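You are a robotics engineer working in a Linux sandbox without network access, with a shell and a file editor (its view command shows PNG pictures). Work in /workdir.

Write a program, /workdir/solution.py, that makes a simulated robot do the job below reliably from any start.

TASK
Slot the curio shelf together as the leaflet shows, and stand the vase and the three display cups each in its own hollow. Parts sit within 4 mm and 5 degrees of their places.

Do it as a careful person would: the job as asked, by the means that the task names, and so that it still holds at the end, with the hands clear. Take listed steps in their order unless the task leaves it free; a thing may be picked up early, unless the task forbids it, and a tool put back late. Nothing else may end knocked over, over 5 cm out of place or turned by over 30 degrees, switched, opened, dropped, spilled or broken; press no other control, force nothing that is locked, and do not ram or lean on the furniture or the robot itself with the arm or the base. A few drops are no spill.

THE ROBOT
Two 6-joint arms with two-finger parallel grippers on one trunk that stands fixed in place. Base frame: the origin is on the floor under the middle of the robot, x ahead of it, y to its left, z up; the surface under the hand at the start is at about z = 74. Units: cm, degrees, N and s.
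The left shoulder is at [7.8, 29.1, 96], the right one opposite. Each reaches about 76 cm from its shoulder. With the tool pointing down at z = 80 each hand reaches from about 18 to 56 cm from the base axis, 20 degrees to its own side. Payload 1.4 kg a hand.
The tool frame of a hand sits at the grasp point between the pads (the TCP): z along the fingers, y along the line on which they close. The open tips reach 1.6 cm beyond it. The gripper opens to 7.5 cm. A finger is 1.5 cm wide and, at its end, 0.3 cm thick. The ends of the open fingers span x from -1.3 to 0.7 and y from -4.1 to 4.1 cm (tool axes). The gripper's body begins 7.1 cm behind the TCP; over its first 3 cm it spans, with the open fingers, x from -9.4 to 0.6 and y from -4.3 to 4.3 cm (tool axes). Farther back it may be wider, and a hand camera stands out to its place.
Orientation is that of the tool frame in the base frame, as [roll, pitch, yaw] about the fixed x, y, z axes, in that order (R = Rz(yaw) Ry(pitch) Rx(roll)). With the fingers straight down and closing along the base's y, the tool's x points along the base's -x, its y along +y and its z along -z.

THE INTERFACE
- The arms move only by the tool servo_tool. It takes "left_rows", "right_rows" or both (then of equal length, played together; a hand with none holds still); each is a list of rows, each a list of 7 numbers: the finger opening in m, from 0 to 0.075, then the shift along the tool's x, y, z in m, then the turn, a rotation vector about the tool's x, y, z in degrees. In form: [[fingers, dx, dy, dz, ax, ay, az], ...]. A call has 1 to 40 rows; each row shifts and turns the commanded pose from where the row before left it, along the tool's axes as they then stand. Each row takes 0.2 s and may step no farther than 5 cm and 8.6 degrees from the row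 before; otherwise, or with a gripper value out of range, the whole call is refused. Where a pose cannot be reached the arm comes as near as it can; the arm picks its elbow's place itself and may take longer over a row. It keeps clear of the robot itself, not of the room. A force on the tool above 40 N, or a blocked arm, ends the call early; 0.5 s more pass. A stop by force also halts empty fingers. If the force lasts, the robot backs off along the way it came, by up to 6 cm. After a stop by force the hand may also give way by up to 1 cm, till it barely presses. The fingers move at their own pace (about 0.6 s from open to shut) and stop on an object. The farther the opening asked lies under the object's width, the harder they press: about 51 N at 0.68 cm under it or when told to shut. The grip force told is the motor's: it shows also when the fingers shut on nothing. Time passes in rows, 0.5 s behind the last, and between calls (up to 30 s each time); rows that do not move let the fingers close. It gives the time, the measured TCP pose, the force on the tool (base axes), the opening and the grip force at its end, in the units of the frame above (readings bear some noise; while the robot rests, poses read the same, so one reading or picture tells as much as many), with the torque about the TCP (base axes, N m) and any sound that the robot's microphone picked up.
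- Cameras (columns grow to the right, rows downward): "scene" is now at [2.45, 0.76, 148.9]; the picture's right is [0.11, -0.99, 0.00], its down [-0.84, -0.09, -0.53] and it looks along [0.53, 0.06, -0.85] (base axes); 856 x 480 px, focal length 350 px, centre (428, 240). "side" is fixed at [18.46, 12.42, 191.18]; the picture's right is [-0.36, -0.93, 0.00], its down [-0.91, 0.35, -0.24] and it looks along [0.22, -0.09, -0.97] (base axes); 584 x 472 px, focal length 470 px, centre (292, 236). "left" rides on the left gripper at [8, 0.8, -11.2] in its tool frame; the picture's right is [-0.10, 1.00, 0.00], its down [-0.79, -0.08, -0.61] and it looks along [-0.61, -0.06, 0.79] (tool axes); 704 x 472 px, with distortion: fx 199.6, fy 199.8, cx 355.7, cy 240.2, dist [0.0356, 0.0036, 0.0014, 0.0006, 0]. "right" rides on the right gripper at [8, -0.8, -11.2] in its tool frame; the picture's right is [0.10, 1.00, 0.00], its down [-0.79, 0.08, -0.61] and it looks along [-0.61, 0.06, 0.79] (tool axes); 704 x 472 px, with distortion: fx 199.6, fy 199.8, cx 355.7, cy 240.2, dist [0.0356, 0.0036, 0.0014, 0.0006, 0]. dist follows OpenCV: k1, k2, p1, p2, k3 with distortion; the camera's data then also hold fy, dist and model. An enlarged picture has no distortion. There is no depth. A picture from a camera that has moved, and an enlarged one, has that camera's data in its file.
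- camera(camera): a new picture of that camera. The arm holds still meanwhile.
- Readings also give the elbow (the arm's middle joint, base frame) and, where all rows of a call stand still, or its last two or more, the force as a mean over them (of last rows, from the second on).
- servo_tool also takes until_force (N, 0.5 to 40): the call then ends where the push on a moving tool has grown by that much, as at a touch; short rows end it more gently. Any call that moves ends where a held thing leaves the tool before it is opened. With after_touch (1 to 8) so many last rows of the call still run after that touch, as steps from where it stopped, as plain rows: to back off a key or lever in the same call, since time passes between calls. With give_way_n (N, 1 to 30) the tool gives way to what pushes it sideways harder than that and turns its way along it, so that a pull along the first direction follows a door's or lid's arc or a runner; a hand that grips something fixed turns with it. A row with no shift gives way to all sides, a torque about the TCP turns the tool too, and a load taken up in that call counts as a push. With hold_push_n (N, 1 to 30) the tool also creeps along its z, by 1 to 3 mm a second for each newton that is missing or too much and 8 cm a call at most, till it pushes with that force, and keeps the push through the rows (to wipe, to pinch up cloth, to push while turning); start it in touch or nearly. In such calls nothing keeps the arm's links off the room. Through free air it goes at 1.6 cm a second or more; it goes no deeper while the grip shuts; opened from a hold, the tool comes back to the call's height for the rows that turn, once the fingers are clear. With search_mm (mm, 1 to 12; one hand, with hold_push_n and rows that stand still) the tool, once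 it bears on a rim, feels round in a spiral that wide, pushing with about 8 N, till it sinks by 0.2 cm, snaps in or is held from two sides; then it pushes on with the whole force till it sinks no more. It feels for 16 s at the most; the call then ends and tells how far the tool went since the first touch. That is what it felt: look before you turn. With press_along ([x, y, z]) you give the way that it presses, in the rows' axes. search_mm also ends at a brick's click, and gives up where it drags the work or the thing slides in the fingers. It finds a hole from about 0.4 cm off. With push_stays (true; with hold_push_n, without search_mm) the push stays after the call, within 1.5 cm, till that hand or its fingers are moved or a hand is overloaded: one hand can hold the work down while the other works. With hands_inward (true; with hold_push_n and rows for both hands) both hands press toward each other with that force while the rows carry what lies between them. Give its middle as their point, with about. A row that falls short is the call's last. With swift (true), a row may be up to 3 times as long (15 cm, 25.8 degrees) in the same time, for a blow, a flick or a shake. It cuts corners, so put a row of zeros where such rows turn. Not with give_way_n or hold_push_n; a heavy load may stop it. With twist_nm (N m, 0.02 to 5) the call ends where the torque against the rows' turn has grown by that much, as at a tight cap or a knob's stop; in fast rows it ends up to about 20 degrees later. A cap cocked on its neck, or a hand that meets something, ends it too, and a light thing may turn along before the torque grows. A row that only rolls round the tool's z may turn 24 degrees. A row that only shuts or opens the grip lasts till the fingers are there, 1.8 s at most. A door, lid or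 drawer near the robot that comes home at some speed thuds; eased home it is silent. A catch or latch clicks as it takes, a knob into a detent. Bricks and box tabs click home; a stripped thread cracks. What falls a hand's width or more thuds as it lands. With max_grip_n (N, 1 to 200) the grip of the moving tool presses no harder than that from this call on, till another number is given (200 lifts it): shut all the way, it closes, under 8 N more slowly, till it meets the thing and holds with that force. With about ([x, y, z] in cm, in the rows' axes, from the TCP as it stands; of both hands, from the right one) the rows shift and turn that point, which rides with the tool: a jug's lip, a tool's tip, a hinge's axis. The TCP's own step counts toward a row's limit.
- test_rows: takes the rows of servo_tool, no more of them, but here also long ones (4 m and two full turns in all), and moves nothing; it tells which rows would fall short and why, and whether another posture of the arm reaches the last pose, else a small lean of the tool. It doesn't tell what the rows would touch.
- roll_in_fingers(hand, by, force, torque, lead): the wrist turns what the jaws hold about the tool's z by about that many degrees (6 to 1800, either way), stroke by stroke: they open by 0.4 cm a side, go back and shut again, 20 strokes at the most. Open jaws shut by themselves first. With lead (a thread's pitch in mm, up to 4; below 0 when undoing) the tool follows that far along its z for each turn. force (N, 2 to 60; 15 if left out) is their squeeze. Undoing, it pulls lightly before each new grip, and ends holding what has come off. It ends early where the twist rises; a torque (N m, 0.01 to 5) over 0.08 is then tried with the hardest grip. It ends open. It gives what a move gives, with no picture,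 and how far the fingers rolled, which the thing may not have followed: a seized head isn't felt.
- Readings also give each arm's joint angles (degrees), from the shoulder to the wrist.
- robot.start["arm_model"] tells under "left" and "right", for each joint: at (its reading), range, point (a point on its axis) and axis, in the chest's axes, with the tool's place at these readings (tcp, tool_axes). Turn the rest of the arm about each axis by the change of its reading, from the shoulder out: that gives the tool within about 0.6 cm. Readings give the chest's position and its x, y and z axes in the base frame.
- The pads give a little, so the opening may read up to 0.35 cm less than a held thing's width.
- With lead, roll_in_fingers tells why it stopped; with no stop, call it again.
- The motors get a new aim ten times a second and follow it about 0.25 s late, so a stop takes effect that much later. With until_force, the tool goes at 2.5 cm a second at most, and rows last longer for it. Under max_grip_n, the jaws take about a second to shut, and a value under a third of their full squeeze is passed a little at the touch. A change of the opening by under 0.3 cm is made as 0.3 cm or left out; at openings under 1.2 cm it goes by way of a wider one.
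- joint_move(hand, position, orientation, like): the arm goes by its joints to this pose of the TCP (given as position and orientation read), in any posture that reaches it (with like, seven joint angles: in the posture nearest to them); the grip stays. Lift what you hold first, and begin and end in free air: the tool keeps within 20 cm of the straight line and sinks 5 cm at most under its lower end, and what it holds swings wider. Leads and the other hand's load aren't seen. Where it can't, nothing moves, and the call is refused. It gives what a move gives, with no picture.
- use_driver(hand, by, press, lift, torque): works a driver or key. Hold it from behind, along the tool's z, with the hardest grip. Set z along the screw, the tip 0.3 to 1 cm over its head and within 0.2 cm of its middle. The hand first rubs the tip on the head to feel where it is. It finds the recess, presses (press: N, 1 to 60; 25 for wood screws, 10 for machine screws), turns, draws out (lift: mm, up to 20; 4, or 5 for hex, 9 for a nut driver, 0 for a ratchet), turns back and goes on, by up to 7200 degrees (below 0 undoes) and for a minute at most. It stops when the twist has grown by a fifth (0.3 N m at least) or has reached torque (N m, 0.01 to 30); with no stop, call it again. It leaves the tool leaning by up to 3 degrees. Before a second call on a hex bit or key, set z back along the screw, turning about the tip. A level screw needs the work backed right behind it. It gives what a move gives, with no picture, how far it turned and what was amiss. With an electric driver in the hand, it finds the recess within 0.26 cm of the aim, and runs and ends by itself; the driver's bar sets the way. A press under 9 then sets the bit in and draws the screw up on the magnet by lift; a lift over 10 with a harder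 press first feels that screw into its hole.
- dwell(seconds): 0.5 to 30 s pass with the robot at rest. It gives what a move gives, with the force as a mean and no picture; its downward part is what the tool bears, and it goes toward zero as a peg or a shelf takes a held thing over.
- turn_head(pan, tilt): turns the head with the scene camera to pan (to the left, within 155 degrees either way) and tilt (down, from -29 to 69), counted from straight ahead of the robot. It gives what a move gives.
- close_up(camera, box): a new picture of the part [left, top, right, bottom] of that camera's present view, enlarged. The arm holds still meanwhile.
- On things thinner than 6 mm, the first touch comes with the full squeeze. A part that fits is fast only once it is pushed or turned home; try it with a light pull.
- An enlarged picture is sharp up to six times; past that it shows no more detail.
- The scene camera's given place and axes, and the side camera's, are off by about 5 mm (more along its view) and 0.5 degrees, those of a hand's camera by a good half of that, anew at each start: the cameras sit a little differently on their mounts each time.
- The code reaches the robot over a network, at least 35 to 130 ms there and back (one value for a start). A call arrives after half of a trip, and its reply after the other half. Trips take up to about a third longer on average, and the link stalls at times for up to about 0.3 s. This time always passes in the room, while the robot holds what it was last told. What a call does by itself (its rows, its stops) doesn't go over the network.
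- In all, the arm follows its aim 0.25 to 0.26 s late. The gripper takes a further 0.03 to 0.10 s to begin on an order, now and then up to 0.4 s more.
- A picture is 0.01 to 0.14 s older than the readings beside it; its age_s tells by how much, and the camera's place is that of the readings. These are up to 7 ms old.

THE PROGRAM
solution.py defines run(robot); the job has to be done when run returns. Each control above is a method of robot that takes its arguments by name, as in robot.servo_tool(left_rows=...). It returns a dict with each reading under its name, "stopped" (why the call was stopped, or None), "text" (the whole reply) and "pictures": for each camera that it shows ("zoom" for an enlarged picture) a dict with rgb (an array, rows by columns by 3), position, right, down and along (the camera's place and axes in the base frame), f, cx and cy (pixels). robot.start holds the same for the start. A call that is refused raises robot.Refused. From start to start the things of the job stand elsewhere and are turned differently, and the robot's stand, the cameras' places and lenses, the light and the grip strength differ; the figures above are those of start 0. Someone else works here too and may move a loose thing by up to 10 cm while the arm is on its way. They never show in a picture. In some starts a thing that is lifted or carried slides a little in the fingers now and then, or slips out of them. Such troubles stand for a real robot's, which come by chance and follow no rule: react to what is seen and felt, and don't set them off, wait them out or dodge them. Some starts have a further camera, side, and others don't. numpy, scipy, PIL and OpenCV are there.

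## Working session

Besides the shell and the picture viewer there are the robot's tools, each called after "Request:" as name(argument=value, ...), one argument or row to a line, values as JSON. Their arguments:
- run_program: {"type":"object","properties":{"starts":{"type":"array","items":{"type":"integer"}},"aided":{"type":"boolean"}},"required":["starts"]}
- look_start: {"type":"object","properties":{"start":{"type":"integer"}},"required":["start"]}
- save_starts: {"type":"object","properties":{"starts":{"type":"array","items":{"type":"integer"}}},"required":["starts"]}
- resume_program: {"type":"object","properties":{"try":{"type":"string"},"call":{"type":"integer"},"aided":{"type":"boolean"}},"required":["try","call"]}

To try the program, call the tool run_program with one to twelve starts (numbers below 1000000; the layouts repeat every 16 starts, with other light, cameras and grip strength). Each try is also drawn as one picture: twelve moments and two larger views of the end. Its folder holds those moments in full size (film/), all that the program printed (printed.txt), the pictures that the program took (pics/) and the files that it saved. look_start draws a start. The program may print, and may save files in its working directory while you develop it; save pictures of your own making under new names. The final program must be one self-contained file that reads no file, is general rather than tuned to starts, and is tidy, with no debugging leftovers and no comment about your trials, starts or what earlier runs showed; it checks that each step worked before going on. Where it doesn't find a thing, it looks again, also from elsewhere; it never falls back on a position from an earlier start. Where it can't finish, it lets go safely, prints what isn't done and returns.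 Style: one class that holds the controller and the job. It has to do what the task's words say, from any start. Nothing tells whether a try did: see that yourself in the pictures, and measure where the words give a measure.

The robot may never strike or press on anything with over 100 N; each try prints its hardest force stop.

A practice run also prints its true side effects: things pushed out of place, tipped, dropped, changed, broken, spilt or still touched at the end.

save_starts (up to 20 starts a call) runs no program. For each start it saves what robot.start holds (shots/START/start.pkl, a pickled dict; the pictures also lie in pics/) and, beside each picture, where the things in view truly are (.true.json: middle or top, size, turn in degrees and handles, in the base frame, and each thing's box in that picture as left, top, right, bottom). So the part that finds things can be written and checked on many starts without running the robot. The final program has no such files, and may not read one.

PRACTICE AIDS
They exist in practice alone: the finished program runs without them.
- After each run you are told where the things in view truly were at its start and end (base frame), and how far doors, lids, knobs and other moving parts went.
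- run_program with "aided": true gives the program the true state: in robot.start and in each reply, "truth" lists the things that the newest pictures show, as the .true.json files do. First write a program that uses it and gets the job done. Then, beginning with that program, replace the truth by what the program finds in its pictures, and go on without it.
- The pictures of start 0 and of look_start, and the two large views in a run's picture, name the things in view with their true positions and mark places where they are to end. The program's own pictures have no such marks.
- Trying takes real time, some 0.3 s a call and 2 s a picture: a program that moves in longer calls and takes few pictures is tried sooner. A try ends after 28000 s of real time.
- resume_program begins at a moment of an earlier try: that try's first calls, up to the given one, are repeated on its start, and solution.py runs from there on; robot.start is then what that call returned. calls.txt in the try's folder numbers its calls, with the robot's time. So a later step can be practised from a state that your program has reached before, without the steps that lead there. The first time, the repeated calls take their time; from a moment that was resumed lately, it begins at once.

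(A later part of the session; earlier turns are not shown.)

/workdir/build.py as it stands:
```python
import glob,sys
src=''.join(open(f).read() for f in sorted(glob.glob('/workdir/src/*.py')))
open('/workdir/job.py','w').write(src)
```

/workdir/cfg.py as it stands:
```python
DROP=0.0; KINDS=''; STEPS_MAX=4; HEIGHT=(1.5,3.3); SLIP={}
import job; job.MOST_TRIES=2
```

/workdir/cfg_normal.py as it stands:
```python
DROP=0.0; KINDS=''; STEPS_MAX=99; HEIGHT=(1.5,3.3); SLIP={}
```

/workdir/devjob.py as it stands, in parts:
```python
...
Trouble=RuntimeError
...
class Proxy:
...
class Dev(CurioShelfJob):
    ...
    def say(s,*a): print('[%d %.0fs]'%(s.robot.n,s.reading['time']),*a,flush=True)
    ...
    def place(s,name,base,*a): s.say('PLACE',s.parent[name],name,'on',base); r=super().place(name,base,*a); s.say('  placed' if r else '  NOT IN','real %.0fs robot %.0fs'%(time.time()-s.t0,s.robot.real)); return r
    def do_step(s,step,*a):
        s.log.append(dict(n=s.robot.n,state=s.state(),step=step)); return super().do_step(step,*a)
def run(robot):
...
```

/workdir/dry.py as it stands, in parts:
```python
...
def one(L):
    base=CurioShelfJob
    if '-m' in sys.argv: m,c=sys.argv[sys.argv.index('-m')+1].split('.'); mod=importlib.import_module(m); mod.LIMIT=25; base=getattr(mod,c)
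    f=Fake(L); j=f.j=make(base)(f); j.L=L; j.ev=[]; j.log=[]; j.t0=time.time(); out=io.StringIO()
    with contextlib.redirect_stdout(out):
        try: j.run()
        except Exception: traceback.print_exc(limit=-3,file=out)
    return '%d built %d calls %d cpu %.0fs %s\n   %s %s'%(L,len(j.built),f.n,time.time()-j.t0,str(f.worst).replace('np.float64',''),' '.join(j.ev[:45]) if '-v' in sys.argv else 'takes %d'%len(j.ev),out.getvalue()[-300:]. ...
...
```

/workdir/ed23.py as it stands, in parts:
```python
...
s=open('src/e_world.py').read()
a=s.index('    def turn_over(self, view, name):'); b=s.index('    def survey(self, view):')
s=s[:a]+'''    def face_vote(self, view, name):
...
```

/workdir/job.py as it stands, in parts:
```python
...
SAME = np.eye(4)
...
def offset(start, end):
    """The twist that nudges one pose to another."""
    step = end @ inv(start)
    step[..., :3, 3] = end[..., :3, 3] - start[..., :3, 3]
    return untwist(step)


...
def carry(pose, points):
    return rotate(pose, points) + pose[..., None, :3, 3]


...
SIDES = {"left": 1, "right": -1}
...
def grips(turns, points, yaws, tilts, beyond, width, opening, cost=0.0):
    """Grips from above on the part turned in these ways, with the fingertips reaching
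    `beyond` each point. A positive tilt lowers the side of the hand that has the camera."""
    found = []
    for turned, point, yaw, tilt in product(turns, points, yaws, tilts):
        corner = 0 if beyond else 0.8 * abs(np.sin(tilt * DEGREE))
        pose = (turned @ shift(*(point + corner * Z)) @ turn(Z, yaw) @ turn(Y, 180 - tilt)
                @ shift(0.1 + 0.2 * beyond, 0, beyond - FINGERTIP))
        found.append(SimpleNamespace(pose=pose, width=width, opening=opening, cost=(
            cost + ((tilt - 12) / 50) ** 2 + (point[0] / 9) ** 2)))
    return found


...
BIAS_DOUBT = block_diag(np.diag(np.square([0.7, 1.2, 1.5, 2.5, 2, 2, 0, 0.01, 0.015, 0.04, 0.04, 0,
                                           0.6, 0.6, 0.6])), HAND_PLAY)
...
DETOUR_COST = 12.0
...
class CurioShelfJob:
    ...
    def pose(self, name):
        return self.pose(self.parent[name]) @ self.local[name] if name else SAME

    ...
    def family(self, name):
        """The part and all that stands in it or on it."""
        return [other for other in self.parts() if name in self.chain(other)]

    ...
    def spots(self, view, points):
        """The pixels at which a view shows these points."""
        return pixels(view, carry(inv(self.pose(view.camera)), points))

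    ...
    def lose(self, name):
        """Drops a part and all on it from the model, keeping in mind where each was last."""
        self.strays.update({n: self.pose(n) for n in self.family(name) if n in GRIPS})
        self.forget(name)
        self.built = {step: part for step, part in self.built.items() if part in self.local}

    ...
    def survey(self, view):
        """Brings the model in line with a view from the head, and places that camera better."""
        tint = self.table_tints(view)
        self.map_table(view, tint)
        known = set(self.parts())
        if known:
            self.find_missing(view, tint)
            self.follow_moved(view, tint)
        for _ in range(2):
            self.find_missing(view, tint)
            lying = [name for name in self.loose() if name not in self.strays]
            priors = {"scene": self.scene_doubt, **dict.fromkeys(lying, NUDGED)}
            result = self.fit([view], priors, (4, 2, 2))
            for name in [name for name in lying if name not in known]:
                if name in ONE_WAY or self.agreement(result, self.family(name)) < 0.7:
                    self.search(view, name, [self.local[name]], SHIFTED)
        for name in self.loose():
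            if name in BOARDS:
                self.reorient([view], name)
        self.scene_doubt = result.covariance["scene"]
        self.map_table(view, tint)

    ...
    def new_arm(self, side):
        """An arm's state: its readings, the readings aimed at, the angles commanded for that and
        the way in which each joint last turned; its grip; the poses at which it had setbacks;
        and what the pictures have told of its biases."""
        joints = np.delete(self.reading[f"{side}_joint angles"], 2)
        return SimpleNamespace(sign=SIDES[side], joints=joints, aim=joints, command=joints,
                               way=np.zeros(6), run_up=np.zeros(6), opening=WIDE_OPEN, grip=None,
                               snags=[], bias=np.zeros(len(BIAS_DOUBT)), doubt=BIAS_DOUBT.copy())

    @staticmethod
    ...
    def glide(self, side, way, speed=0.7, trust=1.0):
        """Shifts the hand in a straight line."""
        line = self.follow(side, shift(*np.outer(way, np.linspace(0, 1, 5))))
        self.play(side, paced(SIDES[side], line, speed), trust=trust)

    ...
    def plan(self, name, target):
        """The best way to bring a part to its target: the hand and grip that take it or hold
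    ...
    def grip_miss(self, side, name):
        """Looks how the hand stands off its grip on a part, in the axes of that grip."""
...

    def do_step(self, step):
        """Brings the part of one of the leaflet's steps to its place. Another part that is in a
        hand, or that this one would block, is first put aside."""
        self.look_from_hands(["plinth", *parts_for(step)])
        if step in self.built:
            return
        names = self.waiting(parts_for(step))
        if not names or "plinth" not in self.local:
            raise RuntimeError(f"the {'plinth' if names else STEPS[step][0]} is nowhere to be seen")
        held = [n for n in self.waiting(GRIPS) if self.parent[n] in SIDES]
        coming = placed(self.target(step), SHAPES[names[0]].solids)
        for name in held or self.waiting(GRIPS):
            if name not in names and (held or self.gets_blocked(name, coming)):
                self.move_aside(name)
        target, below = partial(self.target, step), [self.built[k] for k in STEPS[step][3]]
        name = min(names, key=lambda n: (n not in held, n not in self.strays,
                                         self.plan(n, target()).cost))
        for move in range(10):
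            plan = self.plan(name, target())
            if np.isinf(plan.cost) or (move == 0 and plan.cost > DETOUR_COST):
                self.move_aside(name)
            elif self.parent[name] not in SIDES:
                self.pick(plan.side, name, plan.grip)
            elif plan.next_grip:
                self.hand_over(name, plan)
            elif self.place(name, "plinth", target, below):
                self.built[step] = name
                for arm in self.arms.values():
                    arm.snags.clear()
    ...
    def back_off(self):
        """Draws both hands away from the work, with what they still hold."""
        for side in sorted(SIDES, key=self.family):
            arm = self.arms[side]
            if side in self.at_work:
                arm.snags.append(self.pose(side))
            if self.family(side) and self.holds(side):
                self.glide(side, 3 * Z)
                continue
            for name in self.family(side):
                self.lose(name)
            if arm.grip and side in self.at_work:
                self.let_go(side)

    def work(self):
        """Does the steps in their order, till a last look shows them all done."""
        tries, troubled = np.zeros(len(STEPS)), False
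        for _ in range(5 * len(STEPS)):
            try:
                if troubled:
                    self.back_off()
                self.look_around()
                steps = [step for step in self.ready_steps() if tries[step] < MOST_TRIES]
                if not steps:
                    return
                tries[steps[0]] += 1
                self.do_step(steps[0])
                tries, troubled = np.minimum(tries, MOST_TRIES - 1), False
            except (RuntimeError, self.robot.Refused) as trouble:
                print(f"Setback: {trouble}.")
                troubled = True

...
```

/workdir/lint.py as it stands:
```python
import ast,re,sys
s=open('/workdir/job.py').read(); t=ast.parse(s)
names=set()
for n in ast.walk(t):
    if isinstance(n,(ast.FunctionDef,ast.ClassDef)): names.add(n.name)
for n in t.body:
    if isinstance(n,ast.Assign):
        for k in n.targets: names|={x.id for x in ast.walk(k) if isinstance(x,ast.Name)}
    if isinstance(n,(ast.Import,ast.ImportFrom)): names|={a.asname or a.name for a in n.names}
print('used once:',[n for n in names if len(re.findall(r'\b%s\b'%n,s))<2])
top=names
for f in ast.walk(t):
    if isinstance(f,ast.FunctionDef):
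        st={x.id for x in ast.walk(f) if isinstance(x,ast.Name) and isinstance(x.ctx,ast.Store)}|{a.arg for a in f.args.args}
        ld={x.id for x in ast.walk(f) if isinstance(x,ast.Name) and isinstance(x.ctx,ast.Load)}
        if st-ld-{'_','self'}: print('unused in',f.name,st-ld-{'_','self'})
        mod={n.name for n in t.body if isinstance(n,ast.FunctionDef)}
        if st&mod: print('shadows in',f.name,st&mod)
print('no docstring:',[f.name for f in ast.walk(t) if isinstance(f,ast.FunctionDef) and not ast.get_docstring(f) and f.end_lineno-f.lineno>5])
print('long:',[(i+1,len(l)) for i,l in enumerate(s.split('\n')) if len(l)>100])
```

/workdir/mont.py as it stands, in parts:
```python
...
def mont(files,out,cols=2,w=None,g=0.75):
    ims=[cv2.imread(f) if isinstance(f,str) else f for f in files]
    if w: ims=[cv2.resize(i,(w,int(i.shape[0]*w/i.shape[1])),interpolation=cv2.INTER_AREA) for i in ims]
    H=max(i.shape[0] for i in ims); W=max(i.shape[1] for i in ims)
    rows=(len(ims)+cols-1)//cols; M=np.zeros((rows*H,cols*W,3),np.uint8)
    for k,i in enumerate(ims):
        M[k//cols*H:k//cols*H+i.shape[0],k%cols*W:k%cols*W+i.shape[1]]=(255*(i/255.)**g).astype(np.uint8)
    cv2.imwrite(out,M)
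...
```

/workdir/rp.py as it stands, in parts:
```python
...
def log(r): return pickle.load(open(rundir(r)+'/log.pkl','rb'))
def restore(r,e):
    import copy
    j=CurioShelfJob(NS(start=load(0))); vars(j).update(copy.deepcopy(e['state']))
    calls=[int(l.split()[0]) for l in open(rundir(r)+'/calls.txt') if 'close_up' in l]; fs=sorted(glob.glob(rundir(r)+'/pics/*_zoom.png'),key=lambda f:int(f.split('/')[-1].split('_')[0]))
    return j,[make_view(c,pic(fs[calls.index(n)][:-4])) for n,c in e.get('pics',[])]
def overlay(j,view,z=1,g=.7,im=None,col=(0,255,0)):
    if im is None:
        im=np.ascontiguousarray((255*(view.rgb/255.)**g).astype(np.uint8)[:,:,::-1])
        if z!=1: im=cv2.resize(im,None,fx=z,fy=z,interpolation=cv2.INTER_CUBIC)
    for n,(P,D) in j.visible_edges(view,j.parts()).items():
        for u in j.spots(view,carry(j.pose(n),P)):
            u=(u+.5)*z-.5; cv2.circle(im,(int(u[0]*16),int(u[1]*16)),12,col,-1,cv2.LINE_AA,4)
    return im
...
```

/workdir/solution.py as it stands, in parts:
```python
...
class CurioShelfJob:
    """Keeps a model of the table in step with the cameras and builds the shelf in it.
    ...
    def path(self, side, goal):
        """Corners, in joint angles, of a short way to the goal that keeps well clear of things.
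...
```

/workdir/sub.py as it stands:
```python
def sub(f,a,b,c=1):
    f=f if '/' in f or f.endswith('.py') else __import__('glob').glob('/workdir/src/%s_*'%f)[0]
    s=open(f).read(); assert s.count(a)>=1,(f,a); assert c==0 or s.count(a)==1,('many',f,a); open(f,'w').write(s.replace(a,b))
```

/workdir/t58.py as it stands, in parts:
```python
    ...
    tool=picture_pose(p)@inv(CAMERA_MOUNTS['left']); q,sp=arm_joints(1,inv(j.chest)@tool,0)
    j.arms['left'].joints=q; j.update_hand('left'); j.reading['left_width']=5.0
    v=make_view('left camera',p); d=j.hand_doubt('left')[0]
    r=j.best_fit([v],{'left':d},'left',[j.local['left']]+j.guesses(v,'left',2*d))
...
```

```bash
cd /workdir && cp solution_v5.py solution.py; grep -n -A60 "TAKE right medium" runs/046_start255/log.txt | cut -c1-210 | head -70; cat rp.py
```

```text
75:[136 267s] TAKE right medium board w 1.35 at [8.32 1.2  1.33] q [ 70.  71.  52.  14.  78. -14.]
76-[139 280s]   look r medium board ag 0.95/0.85 hand [ 0.11  0.07 -0.79] 0.9° part [ 0.07 -0.04 -0.  ] 0.0°
77-[141 284s]   look r medium board ag 0.95/0.87 hand [-0.   -0.06 -0.08] 0.1° part [-0.05  0.03  0.  ] 0.1°
78-[143 288s]   look r medium board ag 0.92/0.85 hand [-0.01 -0.06 -0.09] 0.1° part [-0.1   0.01  0.  ] 0.0°
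79-[144 289s]   width 1.25 60.3
80-[146 292s]   look r medium board ag 0.90/0.84 hand [-0.06 -0.01 -0.1 ] 0.2° part [ 0.08 -0.02  0.01] 0.2°
81-[148 296s]   look r medium board ag 0.90/0.87 hand [-0.01 -0.01 -0.01] 0.1° part [-0.01 -0.    0.01] 0.1°
82-[148 296s] HANDOVER medium board [31.61  6.9  99.18] cost 4.9
83-[150 303s]   look r medium board ag 0.92/0.85 hand [-0.48  0.34 -0.21] 1.0° part [ 0.   -0.    0.01] 0.1°
84-[150 303s] TAKE left medium board w 5.8 at [-4.59  0.    1.43] q [ 25. -27. 129.  33.  81.  66.]
85-[153 309s]   look l medium board ag 0.88/0.85 hand [-0.15  0.38 -0.13] 0.3° part [-0.03  0.06 -0.  ] 0.4° err [-0.03  0.06  0.08] yaw -0.4
86-[156 314s]   look l medium board ag 0.83/0.84 hand [ 0.01  0.04 -0.05] 0.2° part [ 0.01 -0.01 -0.01] 0.1° err [-0.11 -0.02  0.05] yaw -0.6
87-[159 318s]   look l medium board ag 0.83/0.82 hand [ 0.01 -0.03 -0.01] 0.1° part [-0.03  0.04  0.02] 0.2° err [-0.09 -0.02  0.12] yaw -0.6
88-Setback: the left hand has no hold of the medium board.
89-[169 340s] SURVEY 1s missing [] built 3 strays {} off {}
90-[169 340s] HANDOVER medium board [31.61  6.9  99.18] cost 5.1
91-[172 352s]   look r medium board ag 0.90/0.84 hand [-0.33  0.13 -0.21] 0.5° part [ 0.07 -0.08  0.04] 0.4°
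92-[172 352s] TAKE left medium board w 5.8 at [-4.84  0.    1.43] q [ 19. -19. 126.  34.  68.  61.]
93-[175 359s]   look l medium board ag 0.85/0.83 hand [ 0.04  0.23 -0.03] 0.1° part [-0.02  0.02 -0.01] 0.1° err [-0.05  0.07  0.09] yaw 0.0
94-[178 364s]   look l medium board ag 0.87/0.85 hand [ 0.04 -0.04  0.05] 0.1° part [-0.02  0.02  0.03] 0.2° err [-0.02 -0.01  0.13] yaw 0.0
95-[181 368s]   look l medium board ag 0.83/0.82 hand [ 0.01 -0.02 -0.11] 0.1° part [ 0.   -0.02 -0.03] 0.4° err [-0.1  -0.01  0.03] yaw -0.2
96-[182 371s]   width 5.68 60.0
97-   !! call 183 ['stopped in row 1 (left hand): the held thing left the tool; the commanded pose is now the measured one'] [19.7, -19.0, 0.0, 127.0, 33.0, 67.7, 61.1] [62.9, -3.6, 0.0, 118.4, 37.8, 94.5, -91.
98-Setback: the medium board isn't in the left hand as it should be.
99-[193 392s] TURNED OVER medium board ['scene'] [-1. -1.  1.] up 1.00
100-[193 392s] SURVEY 3s missing [] built 3 strays {'medium board': ([35.6, 6.3, 75.6], 1.0, [([35.6, 6.0, 75.8], 0)])} off {}
101-Not in place: medium board, blue cup, vase, short upright, long board, yellow cup, short upright, short upright, short board, red cup
102-[193 392s] END real 432s
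"""replay: python rp.py RUN [call numbers] -> overlays in v/a.png (before=red, after=green)"""
import sys,glob,pickle,cv2,numpy as np
import os
if not os.environ.get("NOBUILD"): exec(open("/workdir/build.py").read())
from job import *; from lib0 import load,pic; from mont import mont; from types import SimpleNamespace as NS
np.set_printoptions(precision=2,suppress=True,linewidth=200)
def rundir(r): return glob.glob('/workdir/runs/%s*'%r)[0]
def log(r): return pickle.load(open(rundir(r)+'/log.pkl','rb'))
def restore(r,e):
    import copy
    j=CurioShelfJob(NS(start=load(0))); vars(j).update(copy.deepcopy(e['state']))
    calls=[int(l.split()[0]) for l in open(rundir(r)+'/calls.txt') if 'close_up' in l]; fs=sorted(glob.glob(rundir(r)+'/pics/*_zoom.png'),key=lambda f:int(f.split('/')[-1].split('_')[0]))
    return j,[make_view(c,pic(fs[calls.index(n)][:-4])) for n,c in e.get('pics',[])]
def overlay(j,view,z=1,g=.7,im=None,col=(0,255,0)):
    if im is None:
        im=np.ascontiguousarray((255*(view.rgb/255.)**g).astype(np.uint8)[:,:,::-1])
        if z!=1: im=cv2.resize(im,None,fx=z,fy=z,interpolation=cv2.INTER_CUBIC)
    for n,(P,D) in j.visible_edges(view,j.parts()).items():
        for u in j.spots(view,carry(j.pose(n),P)):
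            u=(u+.5)*z-.5; cv2.circle(im,(int(u[0]*16),int(u[1]*16)),12,col,-1,cv2.LINE_AA,4)
    return im
if __name__=='__main__':
    r=sys.argv[1]; ims=[]
    for e in log(r):
        if 'pics' in e and str(e['n']) in sys.argv[2:]:
            j,views=restore(r,e); j.local=e['after']
            for v in views:
                im=overlay(j,v); im=im if v.camera=='scene' else np.ascontiguousarray(im[::-1,::-1]); cv2.putText(im,str(e['n']),(5,20),0,.7,(0,255,255),2); ims.append(im)
    mont(ims,'/workdir/v/a.png',cols=2,g=1)
```

```bash
cd /workdir && cat > t61.py <<'EOF'
from rp import *
r='046_start255'; ims=[]
for e in log(r):
    if 'pics' in e and e['n'] in (156,159,181):
        j,views=restore(r,e); j.local=e['after']; B=j.pose('medium board'); H=j.pose('left')
        tips=np.array([[x,y,1.6] for y in(-3.75,3.75) for x in(-.9,.7)])
        print(e['n'],'tips in board',carry(inv(B)@H,tips).round(2).tolist(),'miss',offset(SAME,inv(B@j.arms['left'].grip.pose)@H),'cam',j.local['left camera'][:3,3],'w',j.reading['left_width'],'bias',j.arms['left'].bias[:6])
        for v in views:
            im=overlay(j,v)
            for u in j.spots(v,carry(H,tips)): cv2.circle(im,(int(u[0]),int(u[1])),3,(0,0,255),-1)
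            im=im if v.camera=='scene' else np.ascontiguousarray(im[::-1,::-1]); cv2.putText(im,str(e['n']),(5,20),0,.7,(0,255,255),2); ims.append(im)
mont(ims,'/workdir/v/a.png',cols=2,g=1)
EOF
python t61.py; grep -n "HELD\b\|^PINCHED\|^SLID\|^HAND_PLAY\|^FOUND\|^MOST_TRIES\|^SHORTFALL\|^TIP_SHORT\|^DETOUR\|^HAND_OVER" src/*.py | head -20; sed -n 368,378p src/b_shapes.py;  sed -n 396,409p src/b_shapes.py
```

```text
156 tips in board [[-6.69, 3.81, 3.81], [-5.24, 3.8, 4.48], [-6.71, -3.69, 3.8], [-5.26, -3.7, 4.47]] miss [-0.01 -0.06 -4.64 -0.   -0.    0.  ] cam [  8.     0.87 -11.2 ] w 7.5 bias [ 0.25 -0.89  0.81  0.45  0.96  1.79]
159 tips in board [[-4.82, 3.91, -0.37], [-3.37, 3.91, 0.3], [-4.84, -3.59, -0.36], [-3.38, -3.59, 0.3]] miss [-0.07 -0.16 -0.07 -0.   -0.01  0.  ] cam [  8.     0.87 -11.2 ] w 7.5 bias [ 0.25 -0.94  0.82  0.47  0.96  1.79]
181 tips in board [[-4.65, 3.84, -0.46], [-3.34, 3.83, 0.45], [-4.68, -3.66, -0.45], [-3.37, -3.67, 0.46]] miss [-0.03 -0.09  0.04 -0.   -0.    0.  ] cam [  8.     0.87 -11.2 ] w 7.46 bias [ 0.3  -0.94  0.81  0.46  1.    1.82]
src/e_world.py:13:HELD = spread((0.2, 0.15, 0.2), (0.7, 1.5, 0.7))
src/e_world.py:14:PINCHED = spread((0.02, 0.05, 0.02), (0.4, 1.5, 0.4))
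src/e_world.py:18:SLID = spread((0.6, 0.1, 0.6), (0.5, 6, 0.5))
src/e_world.py:20:HAND_PLAY = spread(0.2, 0.4)
src/e_world.py:27:FOUND = 0.5
src/e_world.py:38:MOST_TRIES = 9
src/e_world.py:41:SHORTFALL, TIP_SHORTFALL = 0.75, 1.9
src/e_world.py:42:HAND_OVER_COST = 2.0
src/e_world.py:45:DETOUR_COST = 12.0
src/h_job.py:42:            return HELD
                        (90,), (-20, 0, 20, 40), 1.3, THICKNESS, 3.6, cost=4))
    if name == "vase":
        mouth, belly, around = [(0, 0, top - 0.3)], [(0, 0, -0.7)], range(0, 360, 10)
        sideways = [*range(-150, -49, 20), *range(50, 151, 20)]
        return (grips([SAME], mouth, around, (50, 60, 70, 80), 1.3, 2.6, 5)
                + grips([SAME], mouth, around, range(-20, 81, 10), 0.9, 2.6, 5, cost=1)
                + grips([SAME], belly, range(0, 360, 15), sideways, 1, 4.9, 6.6, cost=2))
    return (grips([SAME], [(0, 0, top - 0.2)], around, range(-20, 79, 7), 1.2, 5.1, 7)
            + grips([FLIP], [(0, 0, 1.35 - top)], around, range(-20, 61, 10), 0.9, 4.8, 7, cost=2))


def clashes(givers, takers):
    """For each pair of grips on one part, the cost of the two hands' nearness."""
    def gaps(holders, others):
        ways = np.array([g.pose for g in others])[:, None] @ shift(z=[0, -2.5, -5])
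        balls = carry(ways, hand_balls([[g.opening] for g in others]))
        hands = [placed(g.pose, hand_solids(g.opening) + CAMERA_SOLIDS) for g in holders]
        return np.array([(clearance(balls, hand, 6) - BALL_RADII.T).min((1, 2)) for hand in hands])

    gap = np.minimum(gaps(givers, takers), gaps(takers, givers).T)
    return np.where(gap > 0.9, 2 * np.maximum(1 - gap / 3, 0), np.inf)


GRIPS = {name: grips_for(name) for name in BOARDS + UPRIGHTS + VESSELS}
TUGS = {name: tugs_for(name) for name in GRIPS}
```

View /workdir/v/a.png

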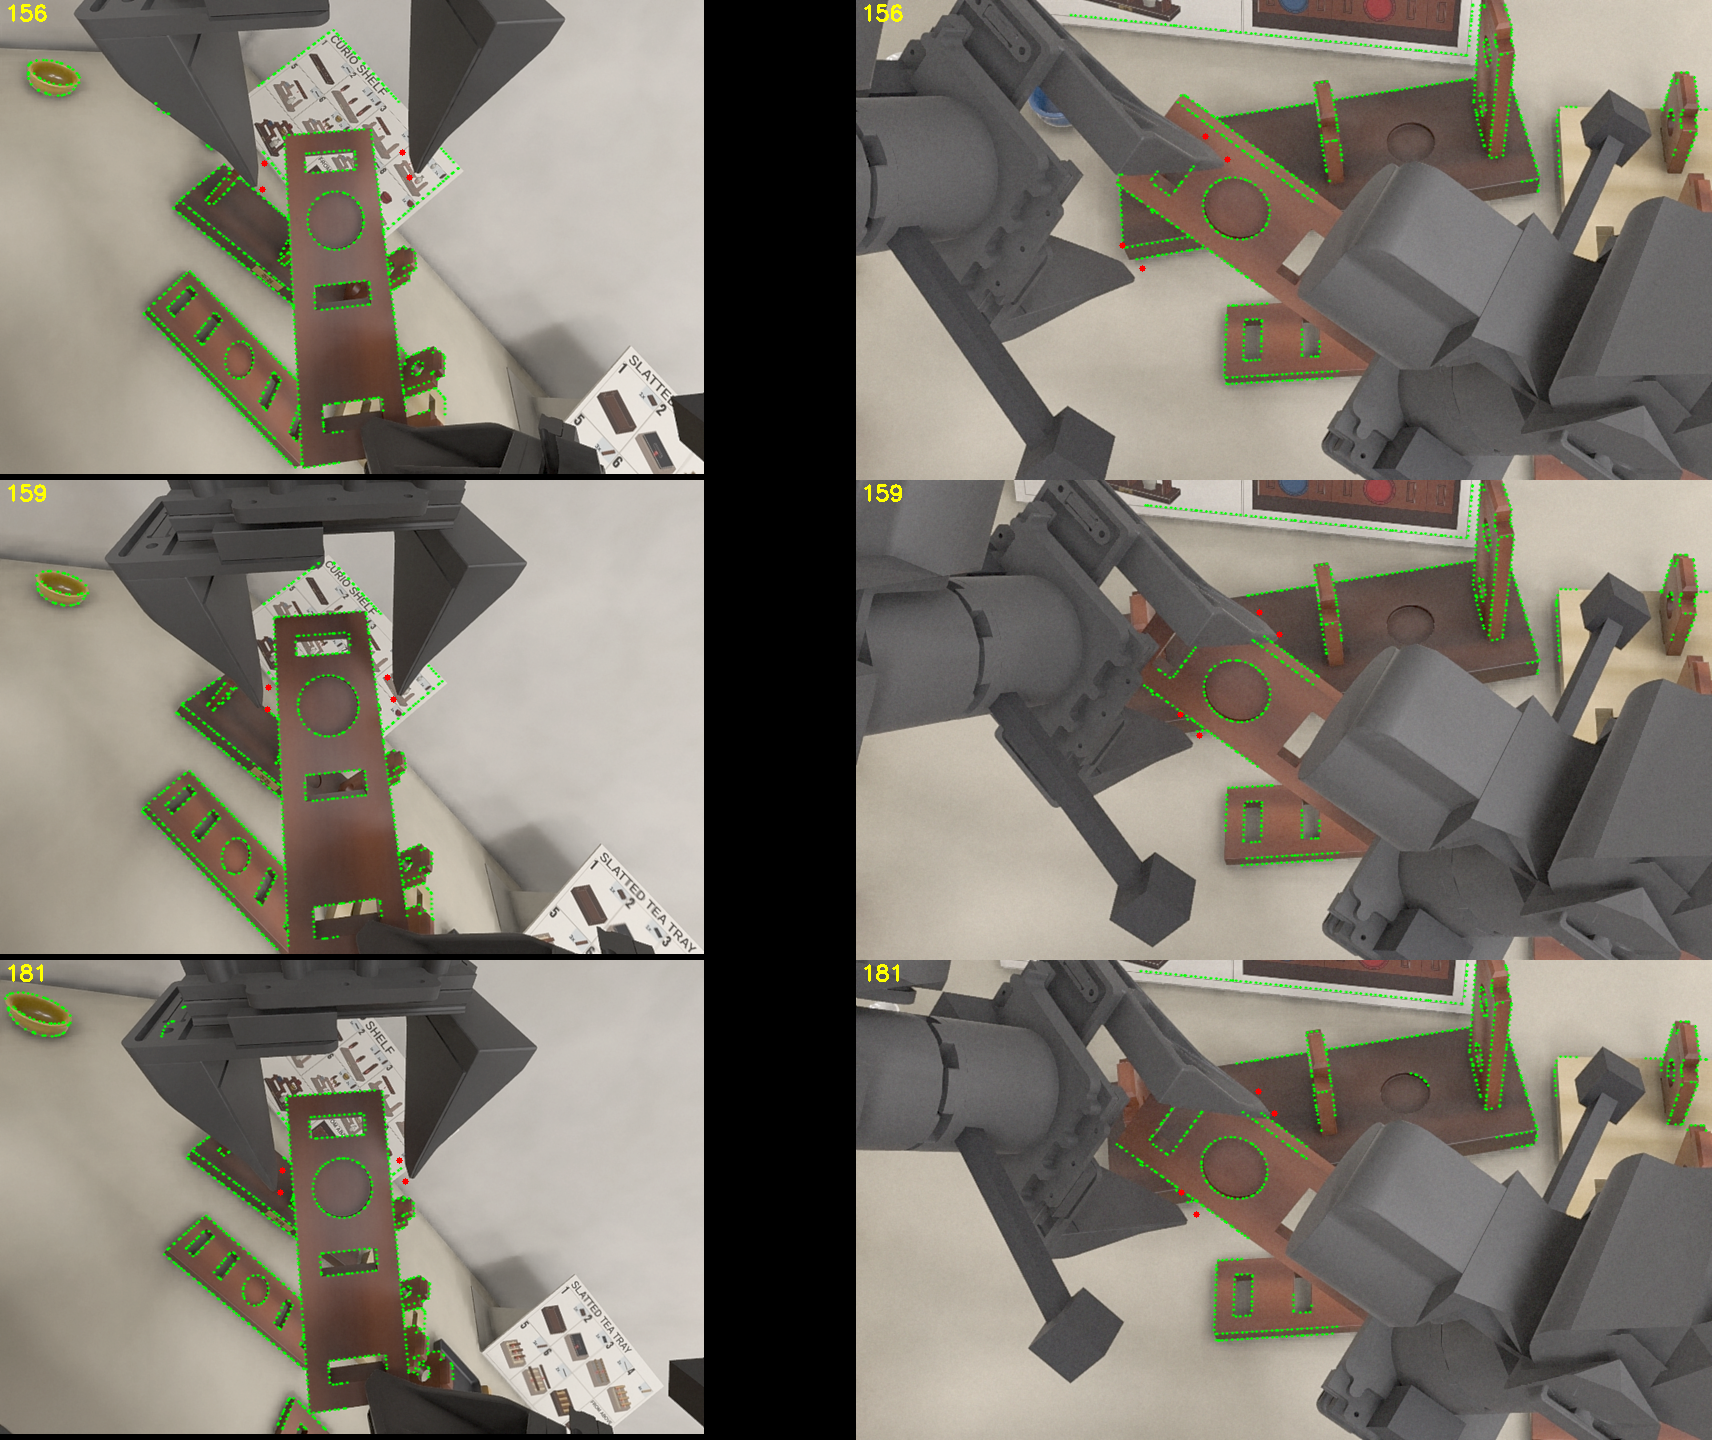

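```bash
cd /workdir && cp cfg_normal.py cfg.py && sed -n 25,50p src/e_world.py && cat dry.py | head -60 && cat base_dry.txt | cut -c1-60 | head -40; grep -n "def hand_balls" -B22 -A8 src/a_geometry.py src/b_shapes.py | cut -c1-150
```

```text
# The share of a part's edges that a picture has to show for the part to count as found.
FOUND = 0.5
# One board can pass for another, so those that are clearly seen claim their places first.
SEARCH_ORDER = ([("leaflet", FOUND), ("plinth", FOUND)] + list(product(BOARDS, [0.7]))
                + list(product(BOARDS + ["rack"] + VESSELS + UPRIGHTS, [FOUND])))
WORK_AREA = np.array(list(product((17, 104), (-48, 62), (TABLE,))), float)
TABLE_GRID = np.stack(np.meshgrid(np.arange(12, 96.0), np.arange(-50, 70.0), TABLE,
                                  indexing="ij"), -1)[:, :, 0]
# The joint angles from which a hand's camera looks over the table.
VANTAGES = np.array([(10, 10, 68, 82, 90, -35), (45, -20, 100, 82, 90, 0),
                     (10, -20, 100, 82, 90, 35.0)])

MOST_TRIES = 9
# The force on a vessel, and how far the fingers may stay short of a grip or of a mere nip.
GENTLE = 20
SHORTFALL, TIP_SHORTFALL = 0.75, 1.9
HAND_OVER_COST = 2.0
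LEAST_MEETING_COST = 1.5
# A part that costs more than this to bring is first put down near the handy spot.
DETOUR_COST = 12.0
HANDY = np.array([38, 0])
# Where a hand passes as it works: so far up, so far back along its fingers, and by how much
# the arm may fall short of that.
TAKING_LOW = [(0, 0, 0.8), (0, 2.5, 0.8), (0, 5.5, 1.5), (2, 0, 1.5), (4, 0, 2.5)]
TAKING = TAKING_LOW + [(0, 7.5, 2.5)]
"""offline dry run with ideal arms and no vision: python dry.py [-v] [-m module.Class] L.."""
import sys,time,pickle,io,contextlib,traceback,importlib
exec(open('/workdir/build.py').read())
from job import *; import job; from lib0 import load; from types import SimpleNamespace as NS
from multiprocessing import Pool
np.set_printoptions(precision=1,suppress=True,linewidth=200)
class Fake:
    class Refused(Exception): pass
    def __init__(s,L):
        s.start=load(L); s.r={k:v for k,v in s.start.items() if k!='pictures'}; s.chest=shift(*s.r['chest position']); s.n=0; s.truth=[]; s.pics=[]; s.real=0; s.busy=(); s.worst={}; s.rows=0
        s.T={a:arm_frames(g,np.delete(s.r[a+'_joint angles'],2))[-1] for a,g in SIDES.items()}
    def servo_tool(s,**k):
        s.n+=1; j=s.j; assert s.n<700
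        for a,g in SIDES.items():
            rows=k.get(a+'_rows')
            if rows is None: continue
            assert 1<=len(rows)<=40; Q=[]
            for r in np.array(rows):
                assert norm(r[1:4])<=.05 and norm(r[4:])<=8.6 and 0<=r[0]<=.075,r
                s.T[a]=s.T[a]@twist(np.r_[r[1:4]*100,r[4:]*DEGREE]); q,sp=arm_joints(g,s.T[a],0); Q.append(q); assert sp>-.01
            q=Q[-1]-FRICTION*j.arms[a].way; s.rows+=len(rows)
            s.r[a+'_joint angles']=np.insert(q,2,0); s.r[a+'_width']=r[0]*100 or j.arms[a].grip.width
            T=s.chest@s.T[a]; s.r[a+'_position']=T[:3,3].tolist(); s.r[a+'_orientation']=Rotation.from_matrix(T[:3,:3]).as_euler('xyz',degrees=True).tolist()
            if len(rows)>14 and not any(f.name in('press','lift_off') for f in traceback.extract_stack()):
                Q=np.array(Q); own=j.family(a); gap=(clearance(j.arm_balls(a,Q,s.r[a+'_width']),j.obstacles(a,own+[j.focus]),5)-ARM_RADII)
                if gap.min()<s.worst.get('gap',(9,))[0]: s.worst['gap']=(round(gap.min(),1),s.n,int(gap.min(0).argmin()),j.focus,'%d/%d'%(gap.min(1).argmin(),len(rows)),j.arm_balls(a,Q,s.r[a+'_width']).reshape(-1,3)[gap.argmin()].round(1).tolist(),[f.name for f in traceback.extract_stack()[-6:-3]])
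                if own:
                    gap=clearance(carry(arm_frames(g,Q)[:-12,-1]@j.local[own[0]],SHAPES[own[0]].cloud)+s.chest[:3,3],j.obstacles(a,own),5)
                    if gap.min()<s.worst.get('cargo',(9,))[0]: s.worst['cargo']=(round(gap.min(),1),s.n,own[0],'%d/%d'%(gap.min(1).argmin(),len(rows)),[f.name for f in traceback.extract_stack()[-6:-3]])
        s.r.update(stopped=None,text='',time=s.rows*.2+s.n*.6); return dict(s.r)
    def joint_move(s,**k): return dict(s.r)
    def turn_head(s,**k): return dict(s.r)
def make(base):
  class Dry(base):
    focus=None
    def look_around(s,*a):
        for side in list(s.at_work): s.park(side)
        if 'scene' not in s.local:
            local,parent,room,s.bare=pickle.load(open(f'/workdir/v/model{16+s.L}.pkl','rb')); s.room=[room[0],room[-1]]
            for n in local:
                if n in SHAPES or n=='scene': s.put(n,local[n],parent[n])
    def look(s,side,name,around=None):
        s.focus=name; return NS(hits={n:np.array([900.,1000]) for n in s.parts()})
    def belied(s,*a): return False
    def take(s,side,name,grip):
        s.focus=name; s.ev.append('T%s:%s%s'%(side[0].upper(),name.replace('short upright ','u').replace(' upright','').replace(' board','').replace(' cup',''),'' if name in VESSELS else '/%g'%grip.width)); super().take(side,name,grip)
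    def draw_out(s,side,name,hook): s.focus=name; s.ev.append('DRAW'+side[0]); super().draw_out(side,name,hook)
    def watching_pose(s,side,name):
        h=super().watching_pose(side,name); p=carry(s.pose(name),feet(name)).mean(0)
        s.ev.append('w-' if h is None else 'w%.0f'%np.degrees(np.arccos(unit(p-(h@CAMERA_MOUNTS[side])[:3,3])@unit(p-s.pose(OTHER[side]+' camera')[:3,3])))+'/%.0f'%norm(p-h[:3,3])); return h
    def place(s,name,base,*a):
        if base!='plinth': s.ev.append('aside(%s)'%base)
        return super().place(name,base,*a)
    def bear_down(s,side,motions,point,force): super().bear_down(side,motions,point,0)
    def sink(s,side,point,depth):
        a=s.pose(side); super().sink(side,point,depth); m=s.pose(side)@inv(a); e=np.r_[carry(m,point[None])[0]-point+depth*Z,untwist(m)[3:]*57]
        if np.abs(e).max()>.3: print('sink',e)
  return Dry
def one(L):
    base=CurioShelfJob
1 built 13 calls 238  {'gap': ((0.3), 150, 3, 'yellow cup', 
   TL:u4/1.2 w82/17 TR:u2/1.2 w52/24 TR:tall/1.2 w54/24 TL:m
4 built 13 calls 226  {'gap': ((0.1), 206, 5, 'short board',
   TL:u5/1.2 w56/34 TL:u4/1.2 w59/24 TR:tall/1.2 TL:tall/1.2
9 built 13 calls 233  {'gap': ((0.1), 223, 38, 'red cup', '1
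   TR:u5/1.2 TL:u5/1.2 w72/17 TR:u4/1.2 w63/24 TR:tall/1.2 w
11 built 13 calls 217  {'gap': ((0.1), 54, 2, 'long board', 
   TL:u1/1.2 w76/17 TR:u3/1.2 w60/24 TR:tall/1.2 w69/24 TL:l
12 built 13 calls 225  {'gap': ((0.0), 53, 1, 'medium board'
   TR:u4/1.2 w75/17 TR:u1/1.2 w76/17 TR:tall/1.2 w- TL:mediu
14 built 13 calls 213  {'gap': ((-0.0), 53, 2, 'medium board
   TR:u5/1.2 w84/17 TR:u4/1.2 w86/17 TR:tall/1.2 w- TL:mediu
src/b_shapes.py-298-                 block((-1, -1.3, -13.5), (8, 1.3, -11.5))]
src/b_shapes.py-299-# The arm's links and the chest, each in its own frame, and the space that the hands leave free.
src/b_shapes.py-300-LINK_SOLIDS = [block((-3.5, -3.5, -3), (3.5, 3.5, UPPER_ARM + 3))]
src/b_shapes.py-301-WRIST_SOLIDS = [block((-10, -3.3, 4), (3, 3.3, 10.6))]
src/b_shapes.py-302-CHEST_SOLIDS = [block((-15, -41, -10), (15.8, 41, -6.3))]
src/b_shapes.py-303-BODY_SPACE = [block((-15, -42, -11), (17.3, 42, -5.5)), block((-8, -4, -7), (4, 4, 60))]
src/b_shapes.py-304-
src/b_shapes.py-305-# Balls that fill the hand: their centres, the side to which each opens, and their radii.
src/b_shapes.py-306-FINGER_BALLS = [(-0.7, 1.45, 0.15), (0.5, 1.45, 0.15), (-2, 0, 0.35), (0.4, 0, 0.35),
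src/b_shapes.py-307-                (-4, -2.3, 0.65), (-1.8, -2.3, 0.65), (0.2, -2.3, 0.65), (-6.6, -4, 0.9),
src/b_shapes.py-308-                (-0.1, -4, 0.9)] + [(x, -5.9, 1.15) for x in (-9, -6, -3, -0.3)]
src/b_shapes.py-309-BALL_CENTRES, BALL_SIDES, BALL_RADII = np.hsplit(np.array(
src/b_shapes.py-310-    [(x, side * r, z, side, r) for x, z, r in FINGER_BALLS for side in (-1, 1)]
src/b_shapes.py-311-    + [(x, y, -8.6, 0, 1.7) for x in (-7.8, -4.4, -1) for y in (-2.7, 0, 2.7)]
src/b_shapes.py-312-    + [(-4.3, 0, -13, 0, 3.5), (1, 0, -12.5, 0, 1.3), (4.5, 0, -12.5, 0, 1.3),
src/b_shapes.py-313-       (8.8, -0.7, -12.3, 0, 1.5), (8.8, 0.7, -12.3, 0, 1.5)]), [3, 4])
src/b_shapes.py-314-WRIST_BALLS = np.array([(0, 0, WRIST_LINK), (-6.5, 0, WRIST_LINK)])
src/b_shapes.py-315-# The same with the seven balls of the forearm and wrist, and the room that each should have.
src/b_shapes.py-316-ARM_RADII = np.r_[BALL_RADII[:, 0], np.full(7, 4.3)]
src/b_shapes.py-317-ARM_MARGINS = np.r_[0.5 + 0.13 * norm(BALL_CENTRES - FINGERTIP * Z, axis=1), np.full(7, 3.5)]
src/b_shapes.py-318-
src/b_shapes.py-319-
src/b_shapes.py:320:def hand_balls(opening):
src/b_shapes.py-321-    return BALL_CENTRES + np.multiply.outer(opening, BALL_SIDES * Y / 2)
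src/b_shapes.py-322-
src/b_shapes.py-323-
src/b_shapes.py-324-def hand_solids(opening):
src/b_shapes.py-325-    return HAND_SOLIDS + [s for side, finger in FINGER_SOLIDS.items()
src/b_shapes.py-326-                          for s in placed(shift(y=side * opening / 2), finger)]
src/b_shapes.py-327-
src/b_shapes.py-328-
```

```bash
cd /workdir && (OMP_NUM_THREADS=1 python dry.py 15 4 11 > v/dry_before.txt 2>&1; cut -c1-400 v/dry_before.txt) && cat > ed26.py <<'EOF'
from sub import sub
sub('b','''    `beyond` each point. A positive tilt lowers the side of the hand that has the camera."""
''','''    `beyond` each point; those that only get up to it, so as to clear the table, are shallow.
    A positive tilt lowers the side of the hand that has the camera."""
''')
sub('b','''        found.append(SimpleNamespace(pose=pose, width=width, opening=opening, cost=(
            cost + ((tilt - 12) / 50) ** 2 + (point[0] / 9) ** 2)))
''','''        found.append(SimpleNamespace(pose=pose, width=width, opening=opening, shallow=not beyond,
                                     cost=cost + ((tilt - 12) / 50) ** 2 + (point[0] / 9) ** 2))
''')
sub('e','''HAND_OVER_COST = 2.0
''','''# A shallow grip is taken so much deeper in free air, and again by a hand that has lost one.
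DEEPER = 0.4
HAND_OVER_COST = 2.0
''')
sub('f','''        the way in which each joint last turned; its grip; the poses at which it had setbacks;
        and what the pictures have told of its biases."""
''','''        the way in which each joint last turned; its grip, and whether it has lost a shallow one;
        the poses at which it had setbacks; and what the pictures have told of its biases."""
''')
sub('f','''                               snags=[], bias=np.zeros(len(BIAS_DOUBT)), doubt=BIAS_DOUBT.copy())
''','''                               slipped=False, snags=[], bias=np.zeros(len(BIAS_DOUBT)),
                               doubt=BIAS_DOUBT.copy())
''')
sub('h','''        for _ in range(2):
            self.glide(side, -miss[2] * self.pose(side)[:3, 2])
            miss = self.grip_miss(side, name)
            if miss[2] > -0.3:
                break
''','''        deeper = DEEPER * grip.shallow * (arm.slipped + (self.parent[name] in SIDES))
        for _ in range(2):
            self.glide(side, (deeper - miss[2]) * self.pose(side)[:3, 2])
            miss = self.grip_miss(side, name)
            if miss[2] > deeper - 0.3:
                break
''')
sub('h','''    def do_step(self, step):
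        """Brings the part of one of the leaflet's steps to its place. Another part that is in a
        hand, or that this one would block, is first put aside."""
''','''    def do_step(self, step, afresh):
        """Brings the part of one of the leaflet's steps to its place. Another part that is in a
        hand, or that this one would block, is first put aside; to begin afresh, this one too."""
''')
sub('h','''            if np.isinf(plan.cost) or (move == 0 and plan.cost > DETOUR_COST):
''','''            detour = plan.cost > DETOUR_COST or afresh and name in held
            if np.isinf(plan.cost) or move == 0 and detour:
''')
sub('h','''            for name in self.family(side):
                self.lose(name)
            if arm.grip and side in self.at_work:
''','''            for name in self.family(side):
                self.lose(name)
            arm.slipped |= not arm.opening and arm.grip.shallow
            if arm.grip and side in self.at_work:
''')
sub('h','''                self.do_step(steps[0])
''','''                self.do_step(steps[0], afresh=tries[steps[0]] % 4 == 0)
''')
EOF
python ed26.py && python build.py && python lint.py && sed -i 's/def do_step(s,step,\*a):/def do_step(s,step,*a,**k):/; s/return super().do_step(step,\*a)/return super().do_step(step,*a,**k)/' devjob.py && (OMP_NUM_THREADS=1 python dry.py 15 4 11 2>&1 | cut -c1-400)
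```

```text
15 built 13 calls 198 cpu 38s {'gap': ((0.4), 127, 3, 'yellow cup', '12/16', [53.2, 6.1, 91.6], ['lower', 'line_up', 'move']), 'cargo': ((0.2), 189, 'red cup', '0/15', ['do_step', 'pick', 'glide'])}
   takes 27 
4 built 13 calls 226 cpu 47s {'gap': ((0.1), 206, 5, 'short board', '12/16', [56.6, 25.9, 97.5], ['lower', 'line_up', 'move']), 'cargo': ((1.4), 112, 'short upright 3', '0/16', ['lower', 'line_up', 'move'])}
   takes 31 
11 built 13 calls 217 cpu 44s {'gap': ((0.1), 54, 2, 'long board', '12/16', [40.5, 14.4, 74.2], ['lower', 'line_up', 'move']), 'cargo': ((1.6), 54, 'long board', '1/16', ['lower', 'line_up', 'move'])}
   takes 30 
used once: ['__init__']
no docstring: ['__init__', 'cost']
long: []
15 built 13 calls 198 cpu 35s {'gap': ((0.4), 127, 3, 'yellow cup', '12/16', [53.2, 6.1, 91.6], ['lower', 'line_up', 'move']), 'cargo': ((0.2), 189, 'red cup', '0/15', ['do_step', 'pick', 'glide'])}
   takes 27 
4 built 13 calls 226 cpu 44s {'gap': ((0.1), 206, 5, 'short board', '12/16', [56.6, 25.9, 97.5], ['lower', 'line_up', 'move']), 'cargo': ((1.4), 112, 'short upright 3', '0/16', ['lower', 'line_up', 'move'])}
   takes 31 
11 built 13 calls 217 cpu 47s {'gap': ((0.1), 54, 2, 'long board', '12/16', [40.5, 14.4, 74.2], ['lower', 'line_up', 'move']), 'cargo': ((1.6), 54, 'long board', '1/16', ['lower', 'line_up', 'move'])}
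   takes 30 
```

```bash
cd /workdir && cat > exp3.py <<'EOF'
import sys,contextlib; sys.path.insert(0,'/workdir')
from devjob import *
import cfg
class Dev3(Dev):
    forced=False
    def do_step(s,step,afresh): return super().do_step(step,afresh=afresh or s.forced)
    def place(s,name,base,*a):
        if s.forced and base=='plinth' and name=='medium board' and name not in s.dropped:
            s.dropped.add(name); raise Trouble('test trouble')
        return super().place(name,base,*a)
    def ready_steps(s): return [k for k in CurioShelfJob.ready_steps(s) if k in (0,1,3)]
    def approach(s,side,name,grip,*a):
        r=super().approach(side,name,grip,*a); s.say('  short by %.2f'%r,'shallow',grip.shallow,'slipped',s.arms[side].slipped); return r
def go(robot):
    j=Dev3(Proxy(robot)); j.log=[]; j.dropped=set(); j.luck=np.random.default_rng(0); j.t0=time.time(); job.MOST_TRIES=4
    p=[t['centre'] for t in robot.start['truth'] if t['name']=='shelf plinth']
    j.forced=not p or abs(p[0][0]-51.5)>.3
    for a in j.arms.values(): a.slipped=bool(j.forced)
    try: j.run()
    except Exception: traceback.print_exc(limit=-4,file=sys.stdout)
    j.say('END real %.0fs'%(time.time()-j.t0),'forced',j.forced); pickle.dump(j.log,open('log.pkl','wb'))
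def run(robot):
    with open('log.txt','w') as f, contextlib.redirect_stdout(f): go(robot)
    print(''.join(open('log.txt').readlines()[-2:]))
EOF
cp exp3.py solution.py
```

```text
(no output)
```

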